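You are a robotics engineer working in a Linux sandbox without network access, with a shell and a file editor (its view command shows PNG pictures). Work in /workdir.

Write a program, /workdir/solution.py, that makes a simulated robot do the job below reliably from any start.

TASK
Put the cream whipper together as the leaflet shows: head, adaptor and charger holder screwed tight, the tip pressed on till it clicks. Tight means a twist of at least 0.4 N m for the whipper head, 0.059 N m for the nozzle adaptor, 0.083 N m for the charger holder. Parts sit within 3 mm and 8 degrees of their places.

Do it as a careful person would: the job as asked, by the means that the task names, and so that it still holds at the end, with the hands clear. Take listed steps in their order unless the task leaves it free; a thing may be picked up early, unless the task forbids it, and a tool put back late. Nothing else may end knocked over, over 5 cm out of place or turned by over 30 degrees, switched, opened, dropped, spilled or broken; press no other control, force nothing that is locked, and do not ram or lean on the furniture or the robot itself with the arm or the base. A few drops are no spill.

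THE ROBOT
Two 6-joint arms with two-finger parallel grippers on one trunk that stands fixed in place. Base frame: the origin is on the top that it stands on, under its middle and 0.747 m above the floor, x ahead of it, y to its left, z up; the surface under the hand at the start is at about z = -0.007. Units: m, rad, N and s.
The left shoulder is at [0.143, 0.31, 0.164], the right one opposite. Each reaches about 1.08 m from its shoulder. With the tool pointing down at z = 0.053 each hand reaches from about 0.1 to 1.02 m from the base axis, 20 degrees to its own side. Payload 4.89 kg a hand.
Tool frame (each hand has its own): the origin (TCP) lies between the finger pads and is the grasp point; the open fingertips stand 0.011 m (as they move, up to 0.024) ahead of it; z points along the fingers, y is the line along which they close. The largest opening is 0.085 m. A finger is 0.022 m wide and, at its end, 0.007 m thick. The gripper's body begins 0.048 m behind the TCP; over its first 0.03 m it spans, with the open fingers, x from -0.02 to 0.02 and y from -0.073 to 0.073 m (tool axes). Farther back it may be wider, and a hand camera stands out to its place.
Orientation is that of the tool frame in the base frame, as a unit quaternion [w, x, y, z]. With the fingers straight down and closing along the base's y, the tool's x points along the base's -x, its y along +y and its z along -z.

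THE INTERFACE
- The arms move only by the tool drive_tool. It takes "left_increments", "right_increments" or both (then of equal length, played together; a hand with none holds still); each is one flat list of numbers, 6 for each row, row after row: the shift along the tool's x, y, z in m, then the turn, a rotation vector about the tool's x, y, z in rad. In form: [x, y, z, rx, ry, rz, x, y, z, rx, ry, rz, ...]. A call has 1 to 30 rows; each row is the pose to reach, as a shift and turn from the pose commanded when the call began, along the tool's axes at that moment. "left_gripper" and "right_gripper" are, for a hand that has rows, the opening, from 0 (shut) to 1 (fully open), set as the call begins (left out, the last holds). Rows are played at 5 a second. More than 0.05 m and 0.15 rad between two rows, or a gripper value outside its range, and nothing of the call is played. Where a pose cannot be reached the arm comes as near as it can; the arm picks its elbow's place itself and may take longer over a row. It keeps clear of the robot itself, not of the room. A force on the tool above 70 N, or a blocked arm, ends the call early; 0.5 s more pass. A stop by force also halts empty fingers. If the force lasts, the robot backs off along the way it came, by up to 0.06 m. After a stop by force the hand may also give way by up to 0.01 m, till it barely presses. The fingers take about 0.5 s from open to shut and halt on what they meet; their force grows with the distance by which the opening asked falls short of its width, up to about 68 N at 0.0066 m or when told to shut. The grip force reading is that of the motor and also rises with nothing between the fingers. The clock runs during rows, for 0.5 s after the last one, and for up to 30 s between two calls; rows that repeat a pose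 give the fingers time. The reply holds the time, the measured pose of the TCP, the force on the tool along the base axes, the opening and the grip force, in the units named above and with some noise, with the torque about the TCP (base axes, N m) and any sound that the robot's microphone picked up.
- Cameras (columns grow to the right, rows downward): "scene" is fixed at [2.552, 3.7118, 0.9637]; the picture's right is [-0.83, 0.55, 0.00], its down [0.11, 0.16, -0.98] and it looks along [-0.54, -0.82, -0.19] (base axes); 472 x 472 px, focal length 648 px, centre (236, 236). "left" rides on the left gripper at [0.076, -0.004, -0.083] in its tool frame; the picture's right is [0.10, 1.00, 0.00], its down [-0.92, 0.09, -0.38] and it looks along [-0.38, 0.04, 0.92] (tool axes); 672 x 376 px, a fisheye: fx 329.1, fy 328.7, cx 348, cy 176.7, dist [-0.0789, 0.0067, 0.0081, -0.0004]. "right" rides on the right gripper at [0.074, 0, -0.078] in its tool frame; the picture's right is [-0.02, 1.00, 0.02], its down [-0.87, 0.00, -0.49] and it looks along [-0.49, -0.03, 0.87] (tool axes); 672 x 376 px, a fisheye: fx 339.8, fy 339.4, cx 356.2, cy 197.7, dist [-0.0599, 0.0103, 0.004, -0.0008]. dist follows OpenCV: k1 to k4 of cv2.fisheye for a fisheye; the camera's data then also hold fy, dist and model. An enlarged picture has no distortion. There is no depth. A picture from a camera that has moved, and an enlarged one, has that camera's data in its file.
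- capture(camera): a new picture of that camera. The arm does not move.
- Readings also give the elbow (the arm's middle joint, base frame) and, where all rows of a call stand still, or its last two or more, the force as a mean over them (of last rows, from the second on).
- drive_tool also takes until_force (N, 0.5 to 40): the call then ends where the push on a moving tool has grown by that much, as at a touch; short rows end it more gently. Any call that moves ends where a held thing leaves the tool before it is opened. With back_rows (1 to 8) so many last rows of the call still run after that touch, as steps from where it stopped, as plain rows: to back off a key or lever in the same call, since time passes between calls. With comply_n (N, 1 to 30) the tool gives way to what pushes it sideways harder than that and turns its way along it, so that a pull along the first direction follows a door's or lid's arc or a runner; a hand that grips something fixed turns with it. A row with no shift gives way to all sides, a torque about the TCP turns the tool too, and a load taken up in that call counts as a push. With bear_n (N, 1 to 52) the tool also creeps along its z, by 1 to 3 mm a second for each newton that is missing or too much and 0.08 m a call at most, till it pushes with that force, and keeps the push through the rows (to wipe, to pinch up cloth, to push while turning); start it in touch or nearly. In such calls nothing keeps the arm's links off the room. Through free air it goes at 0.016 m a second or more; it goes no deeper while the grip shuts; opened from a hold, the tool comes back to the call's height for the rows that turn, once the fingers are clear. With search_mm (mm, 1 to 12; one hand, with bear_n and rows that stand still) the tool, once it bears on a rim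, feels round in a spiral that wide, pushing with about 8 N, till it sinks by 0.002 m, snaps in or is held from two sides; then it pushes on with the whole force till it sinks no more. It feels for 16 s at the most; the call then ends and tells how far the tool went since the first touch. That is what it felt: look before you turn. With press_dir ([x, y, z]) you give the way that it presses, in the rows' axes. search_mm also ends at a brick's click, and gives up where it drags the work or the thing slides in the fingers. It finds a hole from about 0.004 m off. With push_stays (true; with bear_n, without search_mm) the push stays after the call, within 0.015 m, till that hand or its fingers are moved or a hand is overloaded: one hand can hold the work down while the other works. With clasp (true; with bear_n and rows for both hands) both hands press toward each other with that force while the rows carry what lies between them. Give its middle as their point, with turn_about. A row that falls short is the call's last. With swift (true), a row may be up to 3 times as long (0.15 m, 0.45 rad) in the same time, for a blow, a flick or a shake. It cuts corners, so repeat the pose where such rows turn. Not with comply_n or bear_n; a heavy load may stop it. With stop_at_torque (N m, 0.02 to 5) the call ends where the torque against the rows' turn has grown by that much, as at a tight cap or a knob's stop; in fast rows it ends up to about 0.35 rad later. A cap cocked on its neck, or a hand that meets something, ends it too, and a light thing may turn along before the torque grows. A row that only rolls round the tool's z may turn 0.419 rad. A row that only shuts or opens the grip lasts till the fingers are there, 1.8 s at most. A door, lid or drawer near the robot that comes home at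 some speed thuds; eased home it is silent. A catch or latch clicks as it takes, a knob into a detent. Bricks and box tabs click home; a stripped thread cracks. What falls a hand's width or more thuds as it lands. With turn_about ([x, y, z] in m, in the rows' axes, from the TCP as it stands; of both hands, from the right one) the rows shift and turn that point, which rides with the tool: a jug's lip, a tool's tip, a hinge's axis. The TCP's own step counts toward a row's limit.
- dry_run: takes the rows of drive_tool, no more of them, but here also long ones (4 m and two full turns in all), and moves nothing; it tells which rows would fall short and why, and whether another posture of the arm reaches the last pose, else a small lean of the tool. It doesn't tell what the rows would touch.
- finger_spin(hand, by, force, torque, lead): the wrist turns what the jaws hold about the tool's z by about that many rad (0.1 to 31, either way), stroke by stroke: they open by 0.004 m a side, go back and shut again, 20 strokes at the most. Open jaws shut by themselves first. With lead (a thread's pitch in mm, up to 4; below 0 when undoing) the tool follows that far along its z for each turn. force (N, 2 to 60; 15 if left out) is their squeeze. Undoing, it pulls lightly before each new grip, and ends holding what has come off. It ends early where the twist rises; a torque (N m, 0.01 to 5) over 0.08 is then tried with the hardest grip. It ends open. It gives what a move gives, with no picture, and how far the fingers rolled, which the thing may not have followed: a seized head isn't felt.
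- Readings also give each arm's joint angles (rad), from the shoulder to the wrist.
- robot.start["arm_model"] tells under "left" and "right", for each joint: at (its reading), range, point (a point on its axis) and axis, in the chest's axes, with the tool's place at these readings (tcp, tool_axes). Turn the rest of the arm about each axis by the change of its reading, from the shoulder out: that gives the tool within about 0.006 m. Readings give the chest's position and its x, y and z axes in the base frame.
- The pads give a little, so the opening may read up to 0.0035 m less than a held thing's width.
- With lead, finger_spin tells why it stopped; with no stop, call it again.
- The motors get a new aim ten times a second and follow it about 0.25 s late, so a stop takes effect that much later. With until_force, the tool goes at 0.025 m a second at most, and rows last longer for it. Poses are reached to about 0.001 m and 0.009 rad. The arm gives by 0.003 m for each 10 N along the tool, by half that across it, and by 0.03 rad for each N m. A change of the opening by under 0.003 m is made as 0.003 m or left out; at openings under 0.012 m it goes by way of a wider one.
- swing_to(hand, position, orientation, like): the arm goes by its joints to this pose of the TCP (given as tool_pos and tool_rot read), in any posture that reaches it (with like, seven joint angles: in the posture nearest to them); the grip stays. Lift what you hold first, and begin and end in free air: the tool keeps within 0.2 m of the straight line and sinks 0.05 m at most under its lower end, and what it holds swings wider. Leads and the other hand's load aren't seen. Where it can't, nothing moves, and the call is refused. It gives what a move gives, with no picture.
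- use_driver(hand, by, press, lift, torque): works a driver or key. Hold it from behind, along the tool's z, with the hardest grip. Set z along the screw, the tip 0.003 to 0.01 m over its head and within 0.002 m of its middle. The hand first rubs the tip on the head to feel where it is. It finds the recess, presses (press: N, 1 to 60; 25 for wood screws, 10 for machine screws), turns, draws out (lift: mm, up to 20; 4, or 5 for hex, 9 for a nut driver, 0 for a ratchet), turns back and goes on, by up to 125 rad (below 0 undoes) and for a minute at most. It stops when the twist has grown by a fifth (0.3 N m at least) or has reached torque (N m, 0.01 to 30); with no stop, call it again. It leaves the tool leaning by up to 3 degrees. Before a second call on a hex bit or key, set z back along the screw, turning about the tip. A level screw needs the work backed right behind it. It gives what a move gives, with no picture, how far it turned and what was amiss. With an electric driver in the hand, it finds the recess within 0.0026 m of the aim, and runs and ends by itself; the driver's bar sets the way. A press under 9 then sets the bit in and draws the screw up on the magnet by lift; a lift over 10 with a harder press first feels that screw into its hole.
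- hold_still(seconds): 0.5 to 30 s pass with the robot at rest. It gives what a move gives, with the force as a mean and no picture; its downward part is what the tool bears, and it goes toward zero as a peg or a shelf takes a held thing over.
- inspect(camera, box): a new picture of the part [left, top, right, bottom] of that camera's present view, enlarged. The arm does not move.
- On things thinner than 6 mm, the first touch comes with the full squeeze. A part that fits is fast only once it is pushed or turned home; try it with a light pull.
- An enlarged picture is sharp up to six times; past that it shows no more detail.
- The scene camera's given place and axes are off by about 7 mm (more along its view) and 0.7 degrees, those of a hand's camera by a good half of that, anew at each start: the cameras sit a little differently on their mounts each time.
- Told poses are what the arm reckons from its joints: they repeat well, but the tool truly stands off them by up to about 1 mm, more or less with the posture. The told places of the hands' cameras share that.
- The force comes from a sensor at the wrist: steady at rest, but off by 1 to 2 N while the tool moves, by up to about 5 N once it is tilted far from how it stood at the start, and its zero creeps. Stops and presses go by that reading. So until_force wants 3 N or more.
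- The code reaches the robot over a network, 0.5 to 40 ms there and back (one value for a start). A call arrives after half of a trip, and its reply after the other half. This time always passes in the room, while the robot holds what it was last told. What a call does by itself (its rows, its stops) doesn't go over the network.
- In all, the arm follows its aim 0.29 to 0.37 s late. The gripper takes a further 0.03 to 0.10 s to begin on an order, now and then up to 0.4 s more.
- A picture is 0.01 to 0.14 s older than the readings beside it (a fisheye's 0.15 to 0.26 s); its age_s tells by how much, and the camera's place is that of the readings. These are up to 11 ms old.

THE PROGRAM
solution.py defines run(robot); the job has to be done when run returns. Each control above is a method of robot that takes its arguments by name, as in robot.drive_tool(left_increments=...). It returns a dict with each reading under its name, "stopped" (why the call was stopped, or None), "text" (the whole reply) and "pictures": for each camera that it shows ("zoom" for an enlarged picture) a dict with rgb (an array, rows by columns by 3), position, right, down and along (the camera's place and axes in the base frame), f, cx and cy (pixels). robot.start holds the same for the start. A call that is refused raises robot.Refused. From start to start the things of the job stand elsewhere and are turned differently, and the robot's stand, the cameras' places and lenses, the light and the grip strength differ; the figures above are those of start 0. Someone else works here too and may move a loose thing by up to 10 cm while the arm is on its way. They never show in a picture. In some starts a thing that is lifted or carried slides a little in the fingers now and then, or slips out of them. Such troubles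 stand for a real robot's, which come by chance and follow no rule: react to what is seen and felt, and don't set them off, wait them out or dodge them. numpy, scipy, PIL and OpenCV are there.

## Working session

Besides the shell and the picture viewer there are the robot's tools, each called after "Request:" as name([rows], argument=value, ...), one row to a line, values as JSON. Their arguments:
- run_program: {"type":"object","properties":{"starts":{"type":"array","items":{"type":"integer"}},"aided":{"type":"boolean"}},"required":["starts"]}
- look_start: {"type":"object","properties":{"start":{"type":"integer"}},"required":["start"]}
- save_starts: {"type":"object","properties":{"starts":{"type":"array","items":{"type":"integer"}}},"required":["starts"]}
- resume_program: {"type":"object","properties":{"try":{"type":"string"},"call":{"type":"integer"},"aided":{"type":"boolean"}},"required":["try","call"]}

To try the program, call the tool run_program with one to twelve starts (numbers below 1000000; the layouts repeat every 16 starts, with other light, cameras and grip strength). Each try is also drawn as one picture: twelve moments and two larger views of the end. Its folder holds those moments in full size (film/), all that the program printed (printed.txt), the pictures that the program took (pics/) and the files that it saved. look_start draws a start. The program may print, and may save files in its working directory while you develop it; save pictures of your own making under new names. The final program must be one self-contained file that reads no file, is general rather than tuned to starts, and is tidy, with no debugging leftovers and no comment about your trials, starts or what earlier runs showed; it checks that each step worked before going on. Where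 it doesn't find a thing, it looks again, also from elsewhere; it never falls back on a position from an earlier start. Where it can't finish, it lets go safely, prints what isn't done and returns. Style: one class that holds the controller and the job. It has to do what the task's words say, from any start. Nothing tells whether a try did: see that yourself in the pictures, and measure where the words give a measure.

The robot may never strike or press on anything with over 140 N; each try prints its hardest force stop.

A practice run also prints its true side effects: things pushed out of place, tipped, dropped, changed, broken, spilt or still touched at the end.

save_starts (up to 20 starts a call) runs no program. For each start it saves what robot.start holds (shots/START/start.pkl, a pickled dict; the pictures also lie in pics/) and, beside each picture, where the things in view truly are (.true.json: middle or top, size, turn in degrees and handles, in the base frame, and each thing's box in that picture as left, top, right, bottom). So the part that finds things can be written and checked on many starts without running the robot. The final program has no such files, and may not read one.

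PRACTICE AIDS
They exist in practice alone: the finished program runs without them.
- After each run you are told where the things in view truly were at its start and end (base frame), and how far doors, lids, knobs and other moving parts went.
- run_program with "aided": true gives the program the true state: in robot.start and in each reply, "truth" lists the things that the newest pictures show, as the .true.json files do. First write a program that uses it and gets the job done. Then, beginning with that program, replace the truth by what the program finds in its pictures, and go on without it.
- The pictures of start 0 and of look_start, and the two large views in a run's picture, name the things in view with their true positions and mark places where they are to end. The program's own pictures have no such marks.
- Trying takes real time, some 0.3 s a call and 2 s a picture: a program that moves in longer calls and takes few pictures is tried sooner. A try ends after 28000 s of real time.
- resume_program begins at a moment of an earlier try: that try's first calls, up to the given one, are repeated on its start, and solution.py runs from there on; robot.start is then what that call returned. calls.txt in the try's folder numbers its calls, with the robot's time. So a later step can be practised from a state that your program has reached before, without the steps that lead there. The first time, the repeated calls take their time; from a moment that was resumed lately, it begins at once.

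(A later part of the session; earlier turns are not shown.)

```bash
cd /workdir; cat src/00_head.py src/10_robot.py
```

```text
"""Puts a cream whipper together with two arms: one steadies the bottle, the other fits the parts."""
import itertools
from types import SimpleNamespace

import cv2
import numpy as np
from scipy import ndimage
from scipy.spatial.transform import Rotation

MM = 0.001
UP = np.array([0.0, 0.0, 1.0])
HANDS = ("left", "right")
OTHER = {"left": "right", "right": "left"}

# The right arm; the left one is its mirror image.
MIRROR = {"left": np.array([1.0, -1.0, 1.0]), "right": np.ones(3)}
SHOULDER = np.array([0.06, -0.42, 0.164])
UPPER_ARM, FOREARM, WRIST_SIDE, WRIST_LINK, HAND_LENGTH = 0.425, 0.392, 0.134, 0.1, 0.2423
JOINT_LOW = np.array([-1.6, -1.5, 0.25, -1.05, 0.3, -2.98])
JOINT_HIGH = np.array([2.3, 1.85, 2.78, 4.65, 2.84, 2.98])
OPEN = 0.085
JAW_PLAY = 0.012
TIP_GIVE = 0.7 * MM
STAND_OFF = 0.055
RIM_HEIGHT = 0.1
HOLD_HEIGHT, HOLD_SHORT = 0.072, 0.012
LOOKOUT = np.array([0.24, -0.15, 0.38])
PICTURE = np.array([672, 376])
ATTEMPTS = 10
STROKES = 500

# The cells of the maps that are made of the table.
CELL = 0.004
MAP = np.dstack(np.meshgrid(np.arange(-0.5, 0.9, CELL), np.arange(-0.84, 0.84, CELL), [0.0], indexing="ij"))

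# Half sections of the round things, upright as they go on the whipper: (radius, height) in mm.
# All sizes share one scale, which is measured.
PROFILES = {
    "bottle": [(0, 0), (28.5, 0), (28.5, 95), (27.6, 101), (22, 107.5), (22, 122), (19.2, 122), (19.2, 20), (0, 20)],
    "gasket": [(14.03, 0), (17.6, 0), (18.3, 6.5), (22, 6.5), (22, 9.4), (14.03, 9.4)],
    "head": [(23, 0), (27.1, 0), (27.1, 23.5), (24.9, 26.5), (0, 26.5), (0, 18), (23, 18)],
    "piston": [(0, 0), (2.9, 0), (3.65, 0.9), (3.65, 10), (5.72, 10), (5.72, 20.7), (4.9, 21.7), (1.85, 21.7),
               (1.85, 19), (0, 19)],
    "adaptor": [(6.9, 0), (8.7, 0), (9.5, 0.9), (9.5, 28.1), (8.7, 29), (4.05, 29), (4.05, 37.2), (3.3, 38), (2, 38),
                (2, 26), (6.9, 26)],
    "charger": [(0, 0), (3.3, 0), (3.95, 0.7), (3.95, 11.3), (6.7, 15), (8.45, 20), (8.45, 51.5), (7.3, 56.2),
                (4, 59.9), (0, 61)],
    "holder": [(9.6, 0), (12.35, 0), (12.35, 64), (11.3, 69.3), (7, 72), (0, 72), (0, 66), (9.6, 62)],
    "tip": [(5.2, 0), (7.55, 0), (7.55, 13.3), (6.8, 17), (8, 24.7), (7.65, 31), (5.2, 39.6), (3.6, 39.6), (4.2, 1.2)],
    "valve port": [(0, 26), (6.2, 26), (6.2, 37), (5.67, 39.65), (4.8, 39.65), (4.1, 38), (4.1, 28), (0, 28)],
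    "gas port": [(0, 26), (9, 26), (9, 35), (8.3, 37.8), (5.9, 37.8), (4.4, 35.8), (4.4, 27), (0, 27)],
    "lever": [(0, 0), (3.8, 0), (3.8, 15.5), (0, 15.5)],
}
PARTS = ("bottle", "gasket", "head", "piston", "adaptor", "charger", "holder", "tip")
PORTS = {"valve port": -16.05, "gas port": 15.05}
LEVER = np.array([(0, 13, 28.5), (0, 28, 29.5), (0, 40.5, 21), (0, 47.3, 5.3)])

# How much of a part's outline must be found for it to count as seen.
LEAST_FIT = {"bottle": 0.2, "gasket": 0.3, "head": 0.2, "piston": 0.17, "adaptor": 0.17, "charger": 0.17,
             "holder": 0.17, "tip": 0.17}

# Heights on a part in mm: the lowest that the fingertips may come, and the band that the pads can hold.
GRIPS = {"bottle": (77, 70, 96), "gasket": (4.3, 3, 9.4), "head": (6, 0, 23.5), "piston": (13, 10, 20.7),
         "adaptor": (13, 1, 28), "charger": (34, 20, 51.5), "holder": (44, 30, 64), "tip": (17, 20, 33)}

# What a part goes on, and in mm from that: its axis' offset, and the heights of its foot where it
# can first touch, where it rests by itself, and where it is home.
SEATS = {"gasket": ("bottle", 0, 122, 120, 115.5), "head": ("bottle", 0, 125, 119, 110.4),
         "piston": ("head", -16.05, 39.7, 29.6, 29.6), "adaptor": ("head", -16.05, 51.3, 32.5, 26),
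         "charger": ("head", 15.05, 37.8, 25.6, 25.6), "holder": ("head", 15.05, 86.6, 34, 26.2),
         "tip": ("head", -16.05, 64, 60, 55)}

# The twist in N m from which a part counts as tight.
TWISTS = {"head": 0.4, "adaptor": 0.059, "holder": 0.083}

# How far from upright, in degrees, a part may be put down on the table, the best first.
TILTS = {"bottle": (0, 90), "gasket": (0, 30, 60, 75, 85), "head": (0, 20, 40, 90), "piston": (90, 0),
         "adaptor": (0, 90), "charger": (90, 0), "holder": (0, 90), "tip": (0, 90)}


def unit(v):
    return np.asarray(v, float) / np.linalg.norm(v, axis=-1, keepdims=True)


def heading(angle):
    return np.stack([np.cos(angle), np.sin(angle), np.zeros_like(angle, dtype=float)], -1)


def pose(position, z=UP, x=(1.0, 0.0, 0.0)):
    """Frames at a position with the given z axis and an x axis as near to x as can be."""
    position, z, x = np.broadcast_arrays(np.asarray(position, float), unit(z), np.asarray(x, float))
    y = unit(np.cross(z, x))
    frames = np.zeros(z.shape[:-1] + (4, 4))
    frames[..., :3, :] = np.stack([np.cross(y, z), y, z, position], -1)
    frames[..., 3, 3] = 1
    return frames


def motion(shift=(0, 0, 0), turn=(0, 0, 0)):
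    frame = np.eye(4)
    frame[:3, :3] = Rotation.from_rotvec(turn).as_matrix()
    frame[:3, 3] = shift
    return frame


def step_between(a, b):
    """The shift and turn that lead from frame a to frame b, along the axes of a."""
    change = np.linalg.inv(a) @ b
    return np.concatenate([change[..., :3, 3], Rotation.from_matrix(change[..., :3, :3]).as_rotvec()], -1)


def shifted(frame, shift):
    frame = frame.copy()
    frame[..., :3, 3] += shift
    return frame


def placed(frame, points):
    return np.asarray(points, float) @ frame[:3, :3].T + frame[:3, 3]


def seen_from(frame, points):
    return (np.asarray(points, float) - frame[:3, 3]) @ frame[:3, :3]


def grid(*axes):
    return np.stack(np.meshgrid(*axes, indexing="ij"), -1).reshape(-1, len(axes)).astype(float)


def plan_distance(points, a, b):
    """Seen from above, how far points are from each of the lines from a to b."""
    offsets, spans = (points - a[:, None])[..., :2], (b - a)[:, None, :2]
    part = np.clip(np.sum(offsets * spans, 2) / (np.sum(spans * spans, 2) + 1e-12), 0, 1)
    return np.linalg.norm(offsets - part[..., None] * spans, axis=2)


def beads(a, b, radius):
    """Balls (x, y, z, radius) that fill a rod from a to b."""
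    count = int(np.linalg.norm(np.subtract(b, a)) / radius * 1.5) + 2
    return np.column_stack([np.linspace(a, b, count), np.full(count, radius)])


class WhipperAssembler:
    """The controller and the job."""

    def __init__(self, robot):
        self.robot = robot
        self.reading = dict(robot.start)
        self.held = {hand: None for hand in HANDS}
        self.worker = self.helper = self.hold = self.site = None
        self.parts, self.last_seen = {}, {}
        self.fitted = {"bottle": np.eye(4)}
        self.random = np.random.default_rng(0)
        self.variety = 0.0
        self.clicked = False
        self.scale = 1.05
        self.table = -0.005
        self.edge_distance = np.zeros(MAP.shape[:2])
        self.walls = []
        self.leaflet = np.zeros((0, 4))
        self.clutter = np.zeros((0, 4))
        self.lens, self.told_mount, self.mount, self.table_tone = {}, {}, {}, {}
        self.sections = {name: self.section(profile) for name, profile in PROFILES.items()}
        for hand in HANDS:
            picture = robot.start["pictures"].get(hand) or self.call("capture", camera=hand)["pictures"][hand]
            self.lens[hand] = {key: picture[key] for key in ("f", "fy", "cx", "cy", "dist") if key in picture}
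            camera = pose(picture["position"], picture["along"], picture["right"])
            self.told_mount[hand] = self.mount[hand] = np.linalg.inv(self.tool(hand)) @ camera

    # ------------------------------------------------------------------ readings and plain moves

    def call(self, control, **arguments):
        reply = getattr(self.robot, control)(**arguments)
        self.reading.update(reply)
        self.clicked |= "snap" in reply["text"] or "click" in reply["text"]
        return reply

    def tool(self, hand):
        turn = Rotation.from_quat(np.roll(self.reading[hand + "_tool_rot"], -1))
        return motion(self.reading[hand + "_tool_pos"], turn.as_rotvec())

    def joints(self, hand):
        return np.delete(self.reading[hand + "_joint angles"], 2)

    def width(self, hand):
        return self.reading[hand + "_grip_width"]

    def twist(self, hand):
        return self.reading[hand + "_ft_torque"][2]

    @staticmethod
    def roll_left(hand, q):
        """How far a wrist can still turn clockwise."""
        return JOINT_HIGH[5] - q[..., 5] * MIRROR[hand][1]

    def drive(self, hand, rows, opening=None, **options):
        options[hand + "_increments"] = np.round(rows, 6).ravel().tolist()
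        if opening is not None:
            options[hand + "_gripper"] = float(np.clip(opening / OPEN, 0, 1))
        return self.call("drive_tool", **options)

    def set_jaws(self, hand, opening):
        self.drive(hand, np.zeros((1, 6)), opening)

    def rest(self):
        self.call("hold_still", seconds=0.5)

    def slide(self, hand, goal, speed=0.1, **options):
        """Moves the tool along a straight line."""
        step = step_between(self.tool(hand), goal)
        count = max(np.linalg.norm(step[:3]) * 5 / speed, np.linalg.norm(step[3:]) / 0.13)
        count = int(np.clip(np.ceil(count), 1, 30))
        return self.drive(hand, np.outer(np.arange(1, count + 1) / count, step), **options)

    def lower(self, hand, distance, speed=0.1, **options):
        return self.slide(hand, shifted(self.tool(hand), -UP * distance), speed, **options)

    def withdraw(self, hand, shift):
        """Moves an empty hand away; a call ends early where the fingers part from a thing."""
        goal = shifted(self.tool(hand), shift)
        for _ in range(2):
            if not self.slide(hand, goal)["stopped"]:
                break

    def touch(self, hand, distance, speed=0.012):
        """Lowers the tool until it meets something; tells whether it did."""
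        return bool(self.lower(hand, distance, speed, until_force=4)["stopped"])

    def press(self, hand, force, rows=8, **options):
        """Bears straight down."""
        way = (-UP @ self.tool(hand)[:3, :3]).tolist()
        return self.drive(hand, np.zeros((rows, 6)), bear_n=force, press_dir=way, **options)

    def align(self, hand, goal, tolerance=0.35 * MM):
        """Moves along a straight line and takes out what the arm leaves over sideways."""
        if self.slide(hand, goal)["stopped"] or np.linalg.norm((goal - self.tool(hand))[:3, 3]) > 3 * MM:
            raise RuntimeError(f"the {hand} hand did not get there")
        for _ in range(6):
            tool = self.tool(hand)
            miss = (goal - tool)[:3, 3] * [1, 1, 0]
            if np.linalg.norm(miss) < tolerance:
                break
            self.drive(hand, [np.r_[0.7 * miss @ tool[:3, :3], 0, 0, 0]] * 2)
            tolerance += 0.04 * MM

    def turn(self, hand, centre, angle, sink=0.0, **options):
        """Turns the tool clockwise about the vertical through a point."""
        tool = self.tool(hand)
        down, count = -UP @ tool[:3, :3], int(np.ceil(abs(angle) / 0.1))
        rows = np.outer(np.arange(1, count + 1) / count, np.r_[down * sink, down * angle])
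        return self.drive(hand, rows, turn_about=seen_from(tool, centre).tolist(), **options)

    def roll(self, hand, angle, opening=None):
        """Turns the wrist clockwise."""
        count = int(np.ceil(abs(angle) / 0.4))
        return self.drive(hand, np.outer(np.arange(1, count + 1) / count, (0, 0, 0, 0, 0, angle)), opening)

    def follow(self, hand, route):
        """Plays a finely sampled route of joint angles as rows."""
        frames = self.skeleton(hand, route)[0]
        steps = step_between(frames[:-1], frames[1:])
        effort = np.max([np.linalg.norm(steps[:, :3], axis=1) / 0.04, np.linalg.norm(steps[:, 3:], axis=1) / 0.11,
                         np.abs(np.diff(route, axis=0)).max(1) / 0.15], axis=0)
        effort = np.concatenate([[0], np.cumsum(effort + 1e-9)])
        marks = np.linspace(0, effort[-1], int(np.ceil(effort[-1])) + 1)[1:]
        frames = self.skeleton(hand, np.column_stack([np.interp(marks, effort, q) for q in route.T]))[0]
        for first in range(0, len(frames), 18):
            chunk = frames[first:first + 18]
            reply = self.drive(hand, step_between(self.tool(hand), chunk))
            if reply["stopped"] or np.linalg.norm(self.tool(hand)[:3, 3] - chunk[-1, :3, 3]) > 0.008:
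                raise RuntimeError(f"the {hand} arm did not get through")

    # ------------------------------------------------------------------ the arms' geometry

    @staticmethod
    def skeleton(hand, q):
        """Tool frames and links (start, end, radius) for rows of joint angles."""
        q = np.atleast_2d(q)
        ahead, side = heading(q[:, 0]), heading(q[:, 0] + np.pi / 2)

        def leaning(angle):
            return np.sin(angle)[:, None] * ahead + np.cos(angle)[:, None] * UP

        pitch = q[:, 1] + q[:, 2] - q[:, 3]
        shoulder = np.tile(SHOULDER, (len(q), 1))
        elbow = shoulder + UPPER_ARM * leaning(q[:, 1])
        wrist = elbow + FOREARM * leaning(q[:, 1] + q[:, 2])
        link = leaning(pitch + np.pi / 2)
        knuckle = wrist + WRIST_SIDE * side
        centre = knuckle + WRIST_LINK * link
        z = np.sin(q[:, 4:5]) * leaning(pitch + np.pi) + np.cos(q[:, 4:5]) * side
        x = -link * np.cos(q[:, 5:]) - np.cross(z, link) * np.sin(q[:, 5:])
        links = [(shoulder - 0.13 * UP, shoulder, 0.1),
                 (shoulder + 0.04 * side, shoulder + 0.15 * side, 0.088),
                 (shoulder + 0.15 * side, elbow + 0.15 * side, 0.076),
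                 (elbow + 0.02 * side, elbow + 0.16 * side, 0.095),
                 (elbow + 0.007 * side, wrist + 0.007 * side, 0.058),
                 (wrist - 0.005 * side, wrist + 0.08 * side, 0.064),
                 (knuckle - 0.022 * link, centre, 0.042),
                 (centre - 0.022 * z, centre + 0.12 * z, 0.042)]
        mirror = MIRROR[hand]
        frames = pose((centre + HAND_LENGTH * z) * mirror, z * mirror, x * mirror)
        return frames, [(a * mirror, b * mirror, radius) for a, b, radius in links]

    @staticmethod
    def solve(hand, frames, flip=1):
        """Joint angles for tool frames, with the wrist flipped if flip is -1; NaN where they are hard to reach."""
        frames = np.reshape(frames, (-1, 4, 4))
        x, z, position = (frames[:, :3, column] * MIRROR[hand] for column in (0, 2, 3))
        centre = position - HAND_LENGTH * z - SHOULDER
        radius = np.hypot(centre[:, 0], centre[:, 1])
        with np.errstate(invalid="ignore"):
            base = np.arctan2(centre[:, 1], centre[:, 0]) - np.arcsin(WRIST_SIDE / radius)
            ahead, side = heading(base), heading(base + np.pi / 2)
            pitch = np.arctan2(-flip * np.sum(z * ahead, 1), -flip * z[:, 2])
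            link = np.cos(pitch)[:, None] * ahead - np.sin(pitch)[:, None] * UP
            wrist = centre - WRIST_LINK * link
            out, up = np.sum(wrist * ahead, 1), wrist[:, 2]
            elbow = np.arccos((out ** 2 + up ** 2 - UPPER_ARM ** 2 - FOREARM ** 2) / (2 * UPPER_ARM * FOREARM))
            lift = np.arctan2(out, up) - np.arctan2(FOREARM * np.sin(elbow), UPPER_ARM + FOREARM * np.cos(elbow))
            roll = np.arctan2(-np.sum(x * np.cross(z, link), 1), -np.sum(x * link, 1))
            q = np.column_stack([base, lift, elbow, lift + elbow - pitch, np.arccos(np.sum(z * side, 1)), roll])
            q[~(np.all((q >= JOINT_LOW) & (q <= JOINT_HIGH), 1) & (radius > 0.17))] = np.nan
        q[:, 4] *= flip
        return q

    @staticmethod
    def fingertip(opening):
        """How far the fingertips stand ahead of the tool's origin."""
        return np.sqrt(0.0572 ** 2 - (opening / 2 - 0.0055) ** 2) - 0.0323

    def hand_boxes(self, hand, opening, closed=None):
        """The hand as boxes (low corner, high corner), with the fingers anywhere from opening to closed."""
        closed = opening if closed is None else closed
        inner, outer = closed / 2, opening / 2
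        near, far = self.fingertip(opening), self.fingertip(closed)
        finger = np.array([[(-0.011, inner, near - 0.038), (0.011, outer + 0.0075, far)],
                           [(-0.008, inner, near - 0.038), (0.008, outer + 0.014, far - 0.004)],
                           [(-0.0135, inner, near - 0.055), (0.0135, outer + 0.031, far - 0.041)],
                           [(-0.0195, inner + 0.003, near - 0.065), (0.0195, outer + 0.016, far - 0.038)]])
        twin = np.sort(finger * [1, -1, 1], axis=1)
        camera = placed(self.mount[hand], (0, 0, -0.016))
        body = [[(-0.02, -0.074, -0.1), (0.02, 0.074, -0.048)],
                [(-0.038, -0.044, -0.13), (0.038, 0.044, -0.1)],
                [(-0.056, -0.018, -0.124), (-0.03, 0.018, -0.085)],
                [camera - 0.018, camera + 0.018]]
        return np.concatenate([finger, twin, body])

    def arm_balls(self, hand, q=None, opening=None):
        frames, links = self.skeleton(hand, self.joints(hand) if q is None else q)
        balls = [beads(a[0], b[0], radius + 0.008) for a, b, radius in links]
        for low, high in self.hand_boxes(hand, self.width(hand) if opening is None else opening):
            radius = min(0.012, np.min(high - low) / 2)
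            axes = [np.linspace(a + radius, b - radius, int((b - a) / 0.02) + 1) for a, b in zip(low, high)]
            points = placed(frames[0], grid(*axes))
            balls.append(np.column_stack([points, np.full(len(points), radius + 0.004)]))
        return np.vstack(balls)

    def profile(self, name):
        return np.array(PROFILES[name]) * MM * self.scale

    def radius(self, name):
        return self.profile(name)[:, 0].max()

    def length(self, name):
        return self.profile(name)[:, 1].max()

    def middle(self, name, frame):
        return placed(frame, UP * self.length(name) / 2)

    def part_balls(self, name, frame):
        radius, length = self.radius(name), self.length(name)
        if radius < 0.018:
            balls = beads(UP * radius * 0.5, UP * (length - radius * 0.6), radius * 1.05)
        else:
            small = min(length / 2, 0.01)
            heights = np.linspace(small, length - small, int(length / 0.012) + 1)
            radii = np.where(heights > 0.108 * self.scale, self.radius("gasket"), radius) - small
            ring = heading(np.arange(14) * np.pi / 7)
            balls = np.array([(*(r * way + h * UP), small * 1.1) for r, h in zip(radii, heights) for way in ring])
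        if name == "head":
            extras = [beads(a, b, 5) for a, b in zip(LEVER, LEVER[1:])] + [[(x, 0, 32, 10)] for x in PORTS.values()]
            balls = np.vstack([balls, np.vstack(extras) * MM * self.scale])
        return np.column_stack([placed(frame, balls[:, :3]), balls[:, 3]])

    @staticmethod
    def mast():
        return np.vstack([beads((0, 0, 0), (0, 0, 0.03), 0.057), beads((0, 0, 0.08), (-0.09, 0, 0.1), 0.048),
                          beads((-0.04, 0, 0.1), (-0.13, 0, 0.85), 0.042)])

    def surroundings(self, without=()):
        """Balls that fill all that stands on the table, but for the arms and the named parts."""
        carried = [grip.name for grip in self.held.values() if grip and grip.carried]
        balls = [self.leaflet, self.clutter, self.mast()]
        balls += [self.part_balls(name, frame) for name, frame in self.parts.items()
                  if name not in without and name not in carried]
        return np.vstack(balls)

    def obstacles(self, hand, without=()):
        return np.vstack([self.surroundings(without), self.arm_balls(OTHER[hand])])

    def floor(self, points):
        """The height of the table, or of an arm's foot plate, under points."""
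        on_plate = (np.abs(points[..., 0] - SHOULDER[0]) < 0.093) & (np.abs(np.abs(points[..., 1]) + SHOULDER[1]) < 0.093)
        return self.table + 0.012 * on_plate

    def clearance(self, hand, q, balls, opening=None, closed=None, load=None, table_slack=0.0):
        """The room that is left round an arm for each row of joint angles, up to 0.05 m; below 0 it touches."""
        q = np.atleast_2d(q)
        result = np.full(len(q), -1.0)
        valid = ~np.isnan(q[:, 0])
        if not valid.any():
            return result
        frames, links = self.skeleton(hand, q[valid])
        boxes = self.hand_boxes(hand, self.width(hand) if opening is None else opening, closed)
        centres, radii = balls[:, :3], balls[:, 3]
        squares = np.sum(centres ** 2, 1)

        def to_base(points):
            return np.einsum("nij,kj->nki", frames[:, :3, :3], points) + frames[:, None, :3, 3]

        def squared_distance(a):
            return np.maximum(squares - 2 * a @ centres.T + np.sum(a * a, 1)[:, None], 0)

        corners = np.vstack([grid(*box.T) for box in boxes])
        slack, corners = table_slack * (corners[:, 2] > 0), to_base(corners)
        gaps = [np.full(len(frames), 0.05), (corners[..., 2] - self.floor(corners) + slack).min(1)]
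        gaps += [distance - (corners @ normal).max(1) for normal, distance in self.walls]
        for a, b, radius in links[1:]:
            span = np.linalg.norm(b[0] - a[0])
            along = (b - a) @ centres.T / span - np.sum(a * (b - a), 1)[:, None] / span
            nearest = np.clip(along, 0, span)
            distance = np.sqrt(np.maximum(squared_distance(a) - nearest * (2 * along - nearest), 0))
            gaps.append((distance - radii).min(1) - radius - 0.006)
            gaps.append(np.minimum(a[:, 2], b[:, 2]) - radius - self.table - 0.015)
            gaps += [d - np.maximum(a @ normal, b @ normal) - min(radius, 0.062) for normal, d in self.walls]
        outer = np.concatenate([corners] + [np.stack([a, (a + b) / 2, b], 1) for a, b, _ in links[5:]], 1)
        padding = np.r_[np.full(corners.shape[1], 0.004), np.full(9, 0.045)]
        for index, (a, b, radius) in enumerate(links[:5]):
            count = corners.shape[1] if index == 4 else len(padding)
            offset, span = outer[:, :count] - a[:, None], (b - a)[:, None]
            part = np.clip(np.sum(offset * span, 2) / np.sum(span * span, 2), 0, 1)
            gaps.append((np.linalg.norm(offset - part[..., None] * span, axis=2) - padding[:count]).min(1) - radius)
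        gap = np.min(gaps, 0)
        rows, near = np.nonzero(squared_distance(to_base([(0.02, 0, -0.06)])[:, 0]) < (radii + 0.15) ** 2)
        local = np.einsum("nji,nj->ni", frames[rows, :3, :3], centres[near] - frames[rows, :3, 3])
        for low, high in boxes:
            np.minimum.at(gap, rows, np.linalg.norm(local - np.clip(local, low, high), axis=1) - radii[near])
        if load is not None:
            for point, radius in zip(to_base(load[:, :3]).transpose(1, 0, 2), load[:, 3]):
                gap = np.minimum(gap, (np.sqrt(squared_distance(point)) - radii).min(1) - radius)
                gap = np.minimum(gap, point[:, 2] - radius - self.floor(point) + table_slack)
        result[valid] = gap
        return result

    def load(self, hand):
        grip = self.held[hand]
        return self.part_balls(grip.name, grip.frame) if grip else None

    # ------------------------------------------------------------------ routes

    @staticmethod
    def joint_line(a, b):
        return np.linspace(a, b, int(np.max(np.abs(b - a) * [1, 1, 1, 0.5, 0.5, 0.3]) / 0.025) + 2)

    def straight_line(self, hand, q, shift):
        steps = np.linspace(0, 1, int(np.linalg.norm(shift) / 0.012) + 2)[1:, None] * shift
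        frames = shifted(np.tile(self.skeleton(hand, q)[0], (len(steps), 1, 1)), steps)
        return np.vstack([q, self.solve(hand, frames, np.sign(q[4]))])

    def plan(self, hand, goal, low=False):
        """A free route to the goal's joint angles: up, across and down; None if there is none."""
        start, balls, load = self.joints(hand), self.obstacles(hand), self.load(hand)
        ends = self.skeleton(hand, [start, goal])[0]
        room = self.clearance(hand, [start, goal], balls, load=load)
        if room[1] < 0:
            return None

        def leg(end, height):
            line = self.straight_line(hand, (start, goal)[end], UP * max(height - ends[end, 2, 3], 0))
            free = self.clearance(hand, line, balls, load=load) >= min(room[end], 0.004) - 0.001
            return line[:max(np.argmin(np.append(free, False)), 1)]

        lowest = ends[:, 2, 3].min() if low else max(ends[:, 2, 3].min(), self.table + 0.17)
        legs = [(leg(0, lowest + extra), leg(1, lowest + extra)) for extra in (0, 0.05, 0.1, 0.16, 0.24, 0.34)]
        stages = [(0.04, 5)] * (self.variety > 0) + [(0.02, 0), (0.008, 0), (0.008, 25), (0.002, 25)]
        for wanted, detours in stages:
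            for _, (up, down) in itertools.product(range(max(detours, 1)), legs):
                via = (up[-1] + down[-1]) / 2
                if detours:
                    via += self.random.normal(size=6) * [0.4, 0.35, 0.35, 0, 0, 0.5]
                    via[3] += via[1] + via[2] - (up[-1] + down[-1])[1:3].sum() / 2
                    if np.any(via < JOINT_LOW) or np.any(via > JOINT_HIGH):
                        continue
                across = np.vstack([self.joint_line(up[-1], via), self.joint_line(via, down[-1])])
                if self.clearance(hand, across[3::6], balls, load=load).min() < min(room[0], 0) - 0.001:
                    continue
                gap = self.clearance(hand, across, balls, load=load)
                ramp = np.arange(len(gap)) * 0.0005 - 0.002
                if np.all(gap >= np.minimum(wanted, np.minimum(gap[0] + ramp, gap[-1] + ramp[::-1]))):
                    return np.vstack([up, across, down[::-1]])
        return None

    def travel(self, hand, goal, low=False):
        """Takes the arm to a tool frame or to joint angles; False if no free route leads there."""
        goal = self.solve(hand, goal)[0] if np.ndim(goal) == 2 else goal
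        route = None if np.isnan(goal[0]) else self.plan(hand, goal, low)
        if route is not None:
            self.follow(hand, route)
        return route is not None

    def go(self, hand, goal, low=False):
        if not self.travel(hand, goal, low):
            raise RuntimeError(f"the {hand} arm found no free way")

    def parking(self, hand):
        """A posture with the arm drawn up and aside."""
        postures = np.array([(base, -0.2, 0.95, 0.75, np.pi / 2, 0.0) for base in (-0.3, 0.0, 0.3, 0.6)])
        return postures[np.argmax(np.minimum(self.clearance(hand, postures, self.surroundings(), OPEN), 0.03))]

    def park(self, hand):
        posture = self.parking(hand)
        if not self.held[hand] and np.abs(self.joints(hand) - posture).max() > 0.03:
            self.travel(hand, posture)

    def standing_by(self, hand):
        """Balls that fill an arm as it stands while the other one works."""
        return self.arm_balls(hand, None if self.held[hand] else self.parking(hand))
```

```bash
cd /workdir; cat src/40_handle.py src/50_job.py
```

```text
    # ------------------------------------------------------------------ choosing grips and places

    def room(self, hand, frames, balls, opening, closed=None):
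        return self.clearance(hand, self.solve(hand, frames), balls, opening, closed, table_slack=0.01)

    def grips(self, name):
        """Tool frames that take a part as it lies, the kind of each grip, and how good it is."""
        frame, axis = self.parts[name], self.parts[name][:3, 2]
        lowest, first, last = np.array(GRIPS[name]) * MM * self.scale
        radius = self.radius(name)
        tip = self.fingertip(2 * radius)
        kinds = grid(np.radians(np.arange(0, 360, 15)), np.linspace(lowest, last, 5))
        kind, roll = grid(np.arange(len(kinds)), np.radians(np.arange(0, 360, 15))).T
        kind, roll = kind.astype(int), roll[:, None]
        lean, height = kinds[kind, :1], kinds[kind, 1:]
        level = frame[:3, 0] if abs(axis[2]) > 0.7 else unit(np.cross(axis, UP))
        across = np.cos(roll) * level + np.sin(roll) * np.cross(axis, level)
        inward = np.cross(axis, across)
        along = np.sin(lean) * inward - np.cos(lean) * axis
        front = frame[:3, 3] + height * axis + 9 * MM * np.sin(lean) * inward
        keep = (along[:, 2] < -0.33) & (np.abs(across[:, 2]) < (0.55 if name == "head" else 0.2))
        if name == "head":
            keep &= np.abs(across @ frame[:3, 1]) < 0.75
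        tools, kind = pose(front - tip * along, along, np.cross(across, along))[keep], kind[keep]
        corners = grid([-0.011, 0.011], [-radius - 0.016, radius + 0.016], [tip])
        bottom = (tools[:, 2, :3] @ corners.T).min(1) + tools[:, 2, 3]
        tools = shifted(tools, UP * np.maximum(self.lowest_point(name, frame) + 1.5 * MM - bottom, 0)[:, None])

        def in_tools(points):
            return np.einsum("nji,nkj->nki", tools[:, :3, :3], points - tools[:, None, :3, 3])

        line = in_tools(placed(frame, np.linspace(first, last, 30)[:, None] * UP))
        on_pad = (np.abs(line[..., 0]) < 0.011) & (line[..., 2] < tip - MM) & (line[..., 2] > tip - 0.037)
        contact = on_pad.mean(1) * (last - first)
        balls = self.part_balls(name, frame)
        local = in_tools(balls[:, :3])
        on_palm = np.any((np.abs(local[..., 0]) < 0.02 + balls[:, 3]) & (local[..., 2] - balls[:, 3] < -0.046), 1)
        merit = (np.minimum(contact / min(last - first, 0.018), 1) - 0.5 * (1 + tools[:, 2, 2])
                 - np.abs(tools[:, 2, 1]) + 0.3 * np.minimum(tools[:, :3, 0] @ axis, 0))
        if name == "head":
            merit -= 0.3 * np.abs(tools[:, :3, 1] @ frame[:3, 1])
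        keep = (contact > min(5 * MM, 0.4 * (last - first))) & ~on_palm
        return tools[keep], kind[keep], merit[keep]

    def lowest_point(self, name, frame):
        heights = []
        for solid, local in self.solids(name):
            axis, foot = frame[:3, :3] @ local[:3, 2], placed(frame, local[:3, 3] * MM * self.scale)
            heights.append(foot[2] + np.min(self.profile(solid) @ [-np.hypot(*axis[:2]), axis[2]]))
        return min(heights)

    def free_grips(self, hand, name, balls):
        """Of each kind of grip the best one for which there is room, best first: (score, kind, tool frame)."""
        tools, kinds, merit = self.grips(name)
        width = 2 * self.radius(name)
        room = np.minimum(self.room(hand, tools, balls, width + JAW_PLAY, width),
                          self.room(hand, shifted(tools, UP * self.hover(name)), balls, width + 2 * JAW_PLAY))
        roll = np.abs(np.nan_to_num(self.solve(hand, tools)[:, 5]))
        score = merit + np.minimum(room, 0.01) * 100 - 0.05 * roll + self.random.normal(size=len(tools)) * self.variety
        best = {}
        for i in np.argsort(-score):
            if room[i] > 0.001:
                best.setdefault(kinds[i], (score[i], kinds[i], tools[i]))
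        return list(best.values())

    def hover(self, name):
        """How far above its grip the hand waits to look at a part."""
        return 0.07 if name in ("bottle", "head") else 0.05

    def seat(self, name, stage):
        """Where a part's foot is when it can first touch (stage 0), rests by itself (1) or is home (2)."""
        base, offset, *heights = SEATS[name]
        frame = self.parts[base] if base in self.fitted else pose(self.seat(base, 2))
        return placed(frame, np.array([offset, 0, heights[stage]]) * MM * self.scale)

    def on_seat(self, name):
        frame = self.parts[name]
        miss = frame[:3, 3] - self.seat(name, 1)
        return frame[2, 2] > 0.985 and np.hypot(*miss[:2]) < 3 * MM and -15 * MM < miss[2] < 8 * MM

    def choose_place(self, hand, name, grip, q, other_arm):
        """The best frame in which a hand, coming from q, holds a part on its seat: (score, frame)."""
        balls = np.vstack([self.surroundings([name]), other_arm])
        at_seat = np.vstack([self.surroundings([name, "bottle", "gasket"]), other_arm])
        places = pose(self.seat(name, 1), UP, heading(np.radians(np.arange(0, 360, 10)))) @ np.linalg.inv(grip)
        lift, width = self.seat(name, 0) - self.seat(name, 1) + UP * 0.02, 2 * self.radius(name)
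        room = np.minimum(self.room(hand, places, at_seat, width + JAW_PLAY, width),
                          self.room(hand, shifted(places, lift), balls, width + JAW_PLAY))
        apart = self.room(hand, places, other_arm, width + JAW_PLAY)
        there = self.solve(hand, places)
        effort = np.abs(there - q).max(1) + np.abs(there[:, 4] - np.pi / 2)
        if name == "head":
            effort += 4 * np.maximum(3 - self.roll_left(hand, there), 0)
        score = 100 * np.minimum(room - 0.01, 0) + 50 * np.minimum(apart - 0.035, 0) - 0.08 * effort
        score = np.where(room > 0.001, score, -np.inf)
        return score.max(), places[np.argmax(score)]

    def choose_pick(self, hand, name, other_arm):
        """The best grip with which a hand can take a part straight to its seat, or None."""
        best, chosen = -np.inf, None
        for score, kind, pick in self.free_grips(hand, name, np.vstack([self.surroundings([name]), other_arm])):
            if score > best + 0.1 and (kind == 0 or name not in ("gasket", "head")):
                grip = np.linalg.inv(pick) @ self.parts[name]
                score += self.choose_place(hand, name, grip, self.solve(hand, pick), other_arm)[0]
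                if score > best:
                    best, chosen = score, pick
        return chosen

    def free_spots(self, balls):
        """Points on the table, and how much room there is round each."""
        spots = grid(np.arange(0.1, 0.7, 0.035), np.arange(-0.56, 0.57, 0.035), [self.table])
        low = balls[balls[:, 2] < self.table + 0.3]
        room = [(np.linalg.norm(spots[:, None, :2] - low[:, :2], axis=2) - low[:, 3]).min(1),
                self.on_map(self.edge_distance, spots) - 0.04]
        return spots, np.min(room + [distance - spots @ normal for normal, distance in self.walls], 0)

    def choose_move(self, name, spots, hands):
        """The best way to put a part down at one of the spots, as near upright as can be: (hand, pick, place)."""
        frame, width = self.parts[name], 2 * self.radius(name)
        tilts = np.append(np.radians(TILTS[name]), np.arccos(np.clip(frame[2, 2], -1, 1)))
        spot, bearing = grid(np.arange(len(spots)), np.radians(np.arange(0, 360, 20))).T
        stands = pose(spots[spot.astype(int)], UP, heading(bearing))
        best, chosen = -np.inf, None
        for hand in hands:
            balls = np.vstack([self.surroundings([name]), self.standing_by(OTHER[hand])])
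            options = itertools.product(enumerate(tilts), self.free_grips(hand, name, balls), (1, -1))
            for (rank, tilt), (score, _, pick), sign in options:
                score -= rank + 3 * (tilt > 1.5 and rank > 0)
                if score < best + 0.1 or tilt == 0 and sign < 0:
                    continue
                turn = motion(turn=(0, sign * tilt, 0)) @ np.linalg.inv(self.gripped(name, pick))
                turn = shifted(turn, -np.r_[self.middle(name, turn @ frame)[:2], self.lowest_point(name, turn @ frame)])
                if (turn @ pick)[2, 2] > 0.01:
                    continue
                places = stands @ turn @ pick
                there = self.solve(hand, places)
                room = np.minimum(self.clearance(hand, there, balls, width + JAW_PLAY, width, table_slack=0.002),
                                  self.room(hand, shifted(places, UP * self.hover(name)), balls, width + JAW_PLAY))
                effort = np.abs(there - self.solve(hand, pick)).max(1) + np.abs(there[:, 4] - np.pi / 2)
                total = np.where(room > 0.001, score + 100 * np.minimum(room - 0.01, 0) - 0.08 * effort, -np.inf)
                if total.max() > best:
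                    best, chosen = total.max(), (hand, pick, places[np.argmax(total)])
        return chosen

    def gripped(self, name, tool):
        """A part's frame, turned about its axis so that y is the line along which the fingers close."""
        frame = self.parts[name]
        return pose(frame[:3, 3], frame[:3, 2], np.cross(tool[:3, 1], frame[:3, 2]))

    def holds(self, hand, sites, loose):
        """Postures in which an arm can steady the bottle at one of the sites: (merit, the site's index, joints)."""
        balls = np.vstack([self.surroundings(self.fitted), self.standing_by(OTHER[hand])])
        index, bearing, flip = grid(np.arange(len(sites)), np.radians(np.arange(0, 360, 12)), (1, -1)).T
        index, along = index.astype(int), heading(bearing)
        frames = pose(sites[index] + UP * HOLD_HEIGHT - along * HOLD_SHORT, along, UP)
        q, before = self.solve(hand, frames, flip), self.solve(hand, shifted(frames, -along * STAND_OFF), flip)
        room = np.minimum(self.clearance(hand, q, balls, OPEN, 2 * self.radius("bottle")),
                          self.clearance(hand, before, balls, OPEN))
        index, along, q, room = (values[room > 0.006] for values in (index, along, q, room))
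        limbs = [(sites[index], sites[index] - 0.3 * along)] + [link[:2] for link in self.skeleton(hand, q)[1]]
        apart = np.min([plan_distance(loose, a, b) for a, b in limbs], 0)
        reach = np.linalg.norm((sites[index] - SHOULDER * MIRROR[OTHER[hand]])[:, :2], axis=1)
        merit = (50 * np.minimum(room, 0.014) + 6 * np.minimum(apart - 0.17, 0).sum(1) - np.abs(reach - 0.55)
                 + 0.3 * np.abs(np.sin(q[:, 4])) + self.random.normal(size=len(q)) * self.variety)
        return zip(merit, index, q)

    def room_to_turn(self, hand, site, other_arm):
        """Whether a hand can turn all the way round above the bottle at a site."""
        frames = pose(site + UP * 0.138 * self.scale, -UP, heading(np.radians(np.arange(0, 360, 15))))
        q = self.solve(hand, np.concatenate([frames, shifted(frames, UP * 0.12)]))
        q = q[~np.isnan(q[:, 0])]
        return (len(q) >= 42 and self.clearance(hand, q, self.surroundings(self.fitted), OPEN).min() > 0.015
                and self.clearance(hand, q, other_arm, 0.075).min() > 0.004)

    def choose_site(self):
        """Chooses the helping hand, where the bottle is to stand, and how it is steadied there."""
        bottle = self.parts["bottle"]
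        names = [name for name in self.parts if name not in self.fitted]
        loose = np.reshape([self.middle(name, self.parts[name]) for name in names], (-1, 3))
        spots, room = self.free_spots(self.surroundings(self.fitted))
        here = np.r_[bottle[:2, 3], self.table]
        sites = np.vstack([here, spots[(room > 0.06) & (len(self.fitted) == 1)]])
        moved = (np.arange(len(sites)) > 0) | (bottle[2, 2] < 0.99)
        cost = 0.8 * moved + np.linalg.norm(sites - here, axis=1)
        options, out_of_reach = [], {}
        for hand in HANDS:
            out_of_reach[hand] = sum(not self.free_grips(OTHER[hand], name, self.surroundings([name])) for name in names)
            options += [(merit - cost[index] - out_of_reach[hand], hand, index, q)
                        for merit, index, q in self.holds(hand, sites, loose)]
        best, weighed = -np.inf, []
        for merit, hand, index, q in sorted(options, key=lambda option: -option[0]):
            if merit <= best or len(weighed) >= 12:
                break
            if any(hand == earlier and np.abs(q - other).max() < 0.3 for earlier, other in weighed):
                continue
            arm = self.arm_balls(hand, q, 2 * self.radius("bottle"))
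            if not self.room_to_turn(OTHER[hand], sites[index], arm):
                continue
            weighed.append((hand, q))
            if moved[index] and not self.choose_move("bottle", sites[[index]], HANDS):
                continue
            self.note("bottle", pose(sites[index]) if moved[index] else bottle)
            merit += out_of_reach[hand] - sum(self.choose_pick(OTHER[hand], name, arm) is None for name in names)
            self.note("bottle", bottle)
            if merit > best:
                best, self.helper, self.worker, self.site, self.hold = merit, hand, OTHER[hand], sites[index], q
        return best > -np.inf

    # ------------------------------------------------------------------ the job

    def calibrate(self, hand):
        """Learns how a camera sits on its hand and how it shows the table; gives its views all round."""
        self.set_jaws(hand, OPEN)
        pads = [self.zoom(hand, placed(self.tool(hand), (0, y, -0.005)), 0.028) for y in (-0.046, 0.046)]
        self.mount[hand], _ = self.fit_mount(pads)
        self.table_tone.pop(hand, None)
        views = self.look_round(hand, LOOKOUT * MIRROR[hand])
        tones = []
        for view in views:
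            pixels = self.project(view, grid(np.arange(0.1, 0.4, 0.01), np.arange(-0.3, 0.3, 0.01), [self.table]))
            tones.append(self.sample(view.tone, pixels)[self.sample(view.clear.astype(np.float32), pixels, 0) > 0.9])
        self.table_tone[hand] = np.median(np.vstack(tones), 0)
        for view in views:
            self.balance(view)
        return views

    def feel_table(self, views):
        """Finds the table's height with the fingertips, at a bare spot."""
        spots, room = self.free_spots(self.surroundings())
        room = np.minimum(room, self.on_map(ndimage.distance_transform_edt(self.bare_map(views) > 0.5) * CELL, spots))
        spots = spots[np.argsort(0.1 * np.linalg.norm(spots - (0.35, 0, 0), axis=1) - np.minimum(room, 0.06))[:20]]
        for spot, hand in itertools.product(spots, HANDS):
            q = self.solve(hand, pose(spot + UP * 0.045, -UP, heading(np.arange(12) * np.pi / 6)))
            free = self.clearance(hand, q, np.vstack([self.surroundings(), self.standing_by(OTHER[hand])]), 0.0) > 0.02
            if free.any():
                self.park(OTHER[hand])
                self.set_jaws(hand, 0)
                self.go(hand, min(q[free], key=lambda posture: np.abs(posture - self.joints(hand)).max()))
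                touched = self.touch(hand, 0.04)
                height = self.tool(hand)[2, 3] - self.fingertip(0.0) + TIP_GIVE
                self.withdraw(hand, UP * 0.05)
                if touched:
                    self.table = height
                    return
        raise RuntimeError("the table was not felt")

    def survey(self):
        """Finds the room's fixed things and all the parts."""
        for hand in HANDS:
            self.withdraw(hand, UP * max(LOOKOUT[2] - 0.01 - self.tool(hand)[2, 3], 0))
        for hand in sorted(HANDS, key=lambda hand: -self.tool(hand)[1, 3] * MIRROR[hand][1]):
            self.go(hand, pose(LOOKOUT * MIRROR[hand], -UP, (-1, 0, 0)))
        views = [view for hand in HANDS for view in self.calibrate(hand)]
        self.find_table(views)
        self.find_wall(views, self.find_leaflet(views))
        self.rule_out(views, self.leaflet)
        self.parts = {}
        self.clutter = np.vstack([self.part_balls("bottle", pose(point)) for point in self.sightings("bottle", views)[:2]])
        self.feel_table(views)
        for name in ("gasket", "piston", "adaptor", "charger", "bottle", "holder", "tip", "head"):
            if name == "bottle":
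                self.clutter = self.clutter[:0]
            if self.find(name, views) or self.search(name):
                self.rule_out(views, self.part_balls(name, self.parts[name]))
            elif name in ("gasket", "bottle"):
                raise RuntimeError(f"the {name} is nowhere to be seen")
        self.find_clutter(views)

    def bring(self, name):
        """Takes a part to its seat, by way of another place or attitude if it can't be taken as it lies."""
        for _ in range(4):
            pick = self.choose_pick(self.worker, name, self.helping_arm())
            if pick is not None:
                self.steady()
                self.measure(self.top_part())
                self.take(self.worker, name, pick)
                return self.set_on(name)
            self.relocate(name)
        raise RuntimeError(f"no grip takes the {name} to its seat")

    def add(self, name):
        self.clicked = False
        self.arrange()
        self.locate(name)
        if not self.on_seat(name):
            self.bring(name)
        elif not self.steadied():
            self.steady()
            self.measure(self.top_part())
        self.fasten(name)

    def recover(self):
        """After a mishap, puts back what is still carried and lifts the working hands clear."""
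        self.rest()
        for hand, grip in self.held.items():
            if hand == self.helper and self.steadied():
                continue
            if grip and abs(self.width(hand) - grip.width) > 4 * MM:
                self.held[hand] = None
                self.note(grip.name, self.tool(hand) @ grip.frame)
                self.forget(grip.name)
            elif grip and grip.carried:
                self.lower(hand, -0.07)
                self.go(hand, shifted(grip.pick, UP * 0.04))
                self.touch(hand, 0.04, 0.02)
                self.release(hand)
                self.forget(grip.name)
            elif grip:
                self.release(hand)
            if self.clearance(hand, self.joints(hand), self.surroundings())[0] < 0.03 and self.tool(hand)[2, 3] < 0.3:
                self.withdraw(hand, UP * 0.06)

    def persist(self, step, *arguments):
        """Tries a step until it has worked, each time a little differently; tells whether it did."""
        for attempt in range(ATTEMPTS):
            self.variety = 0.06 * attempt
            try:
                if attempt:
                    self.recover()
                step(*arguments)
                return True
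            except Exception as error:
                self.report(error)
        return False

    @staticmethod
    def report(error):
        print(f"Setback: {error}")

    def clear_away(self):
        self.recover()
        self.let_go()
        for hand in HANDS:
            self.park(hand)

    def assemble(self):
        if self.persist(self.survey):
            all(self.persist(self.add, name) for name in PARTS[1:])
        self.persist(self.clear_away)
        missing = [name for name in PARTS if name not in self.fitted]
        print(f"Not done: {', '.join(missing)} not fitted." if missing else "The whipper is put together.")


def run(robot):
    WhipperAssembler(robot).assemble()
```

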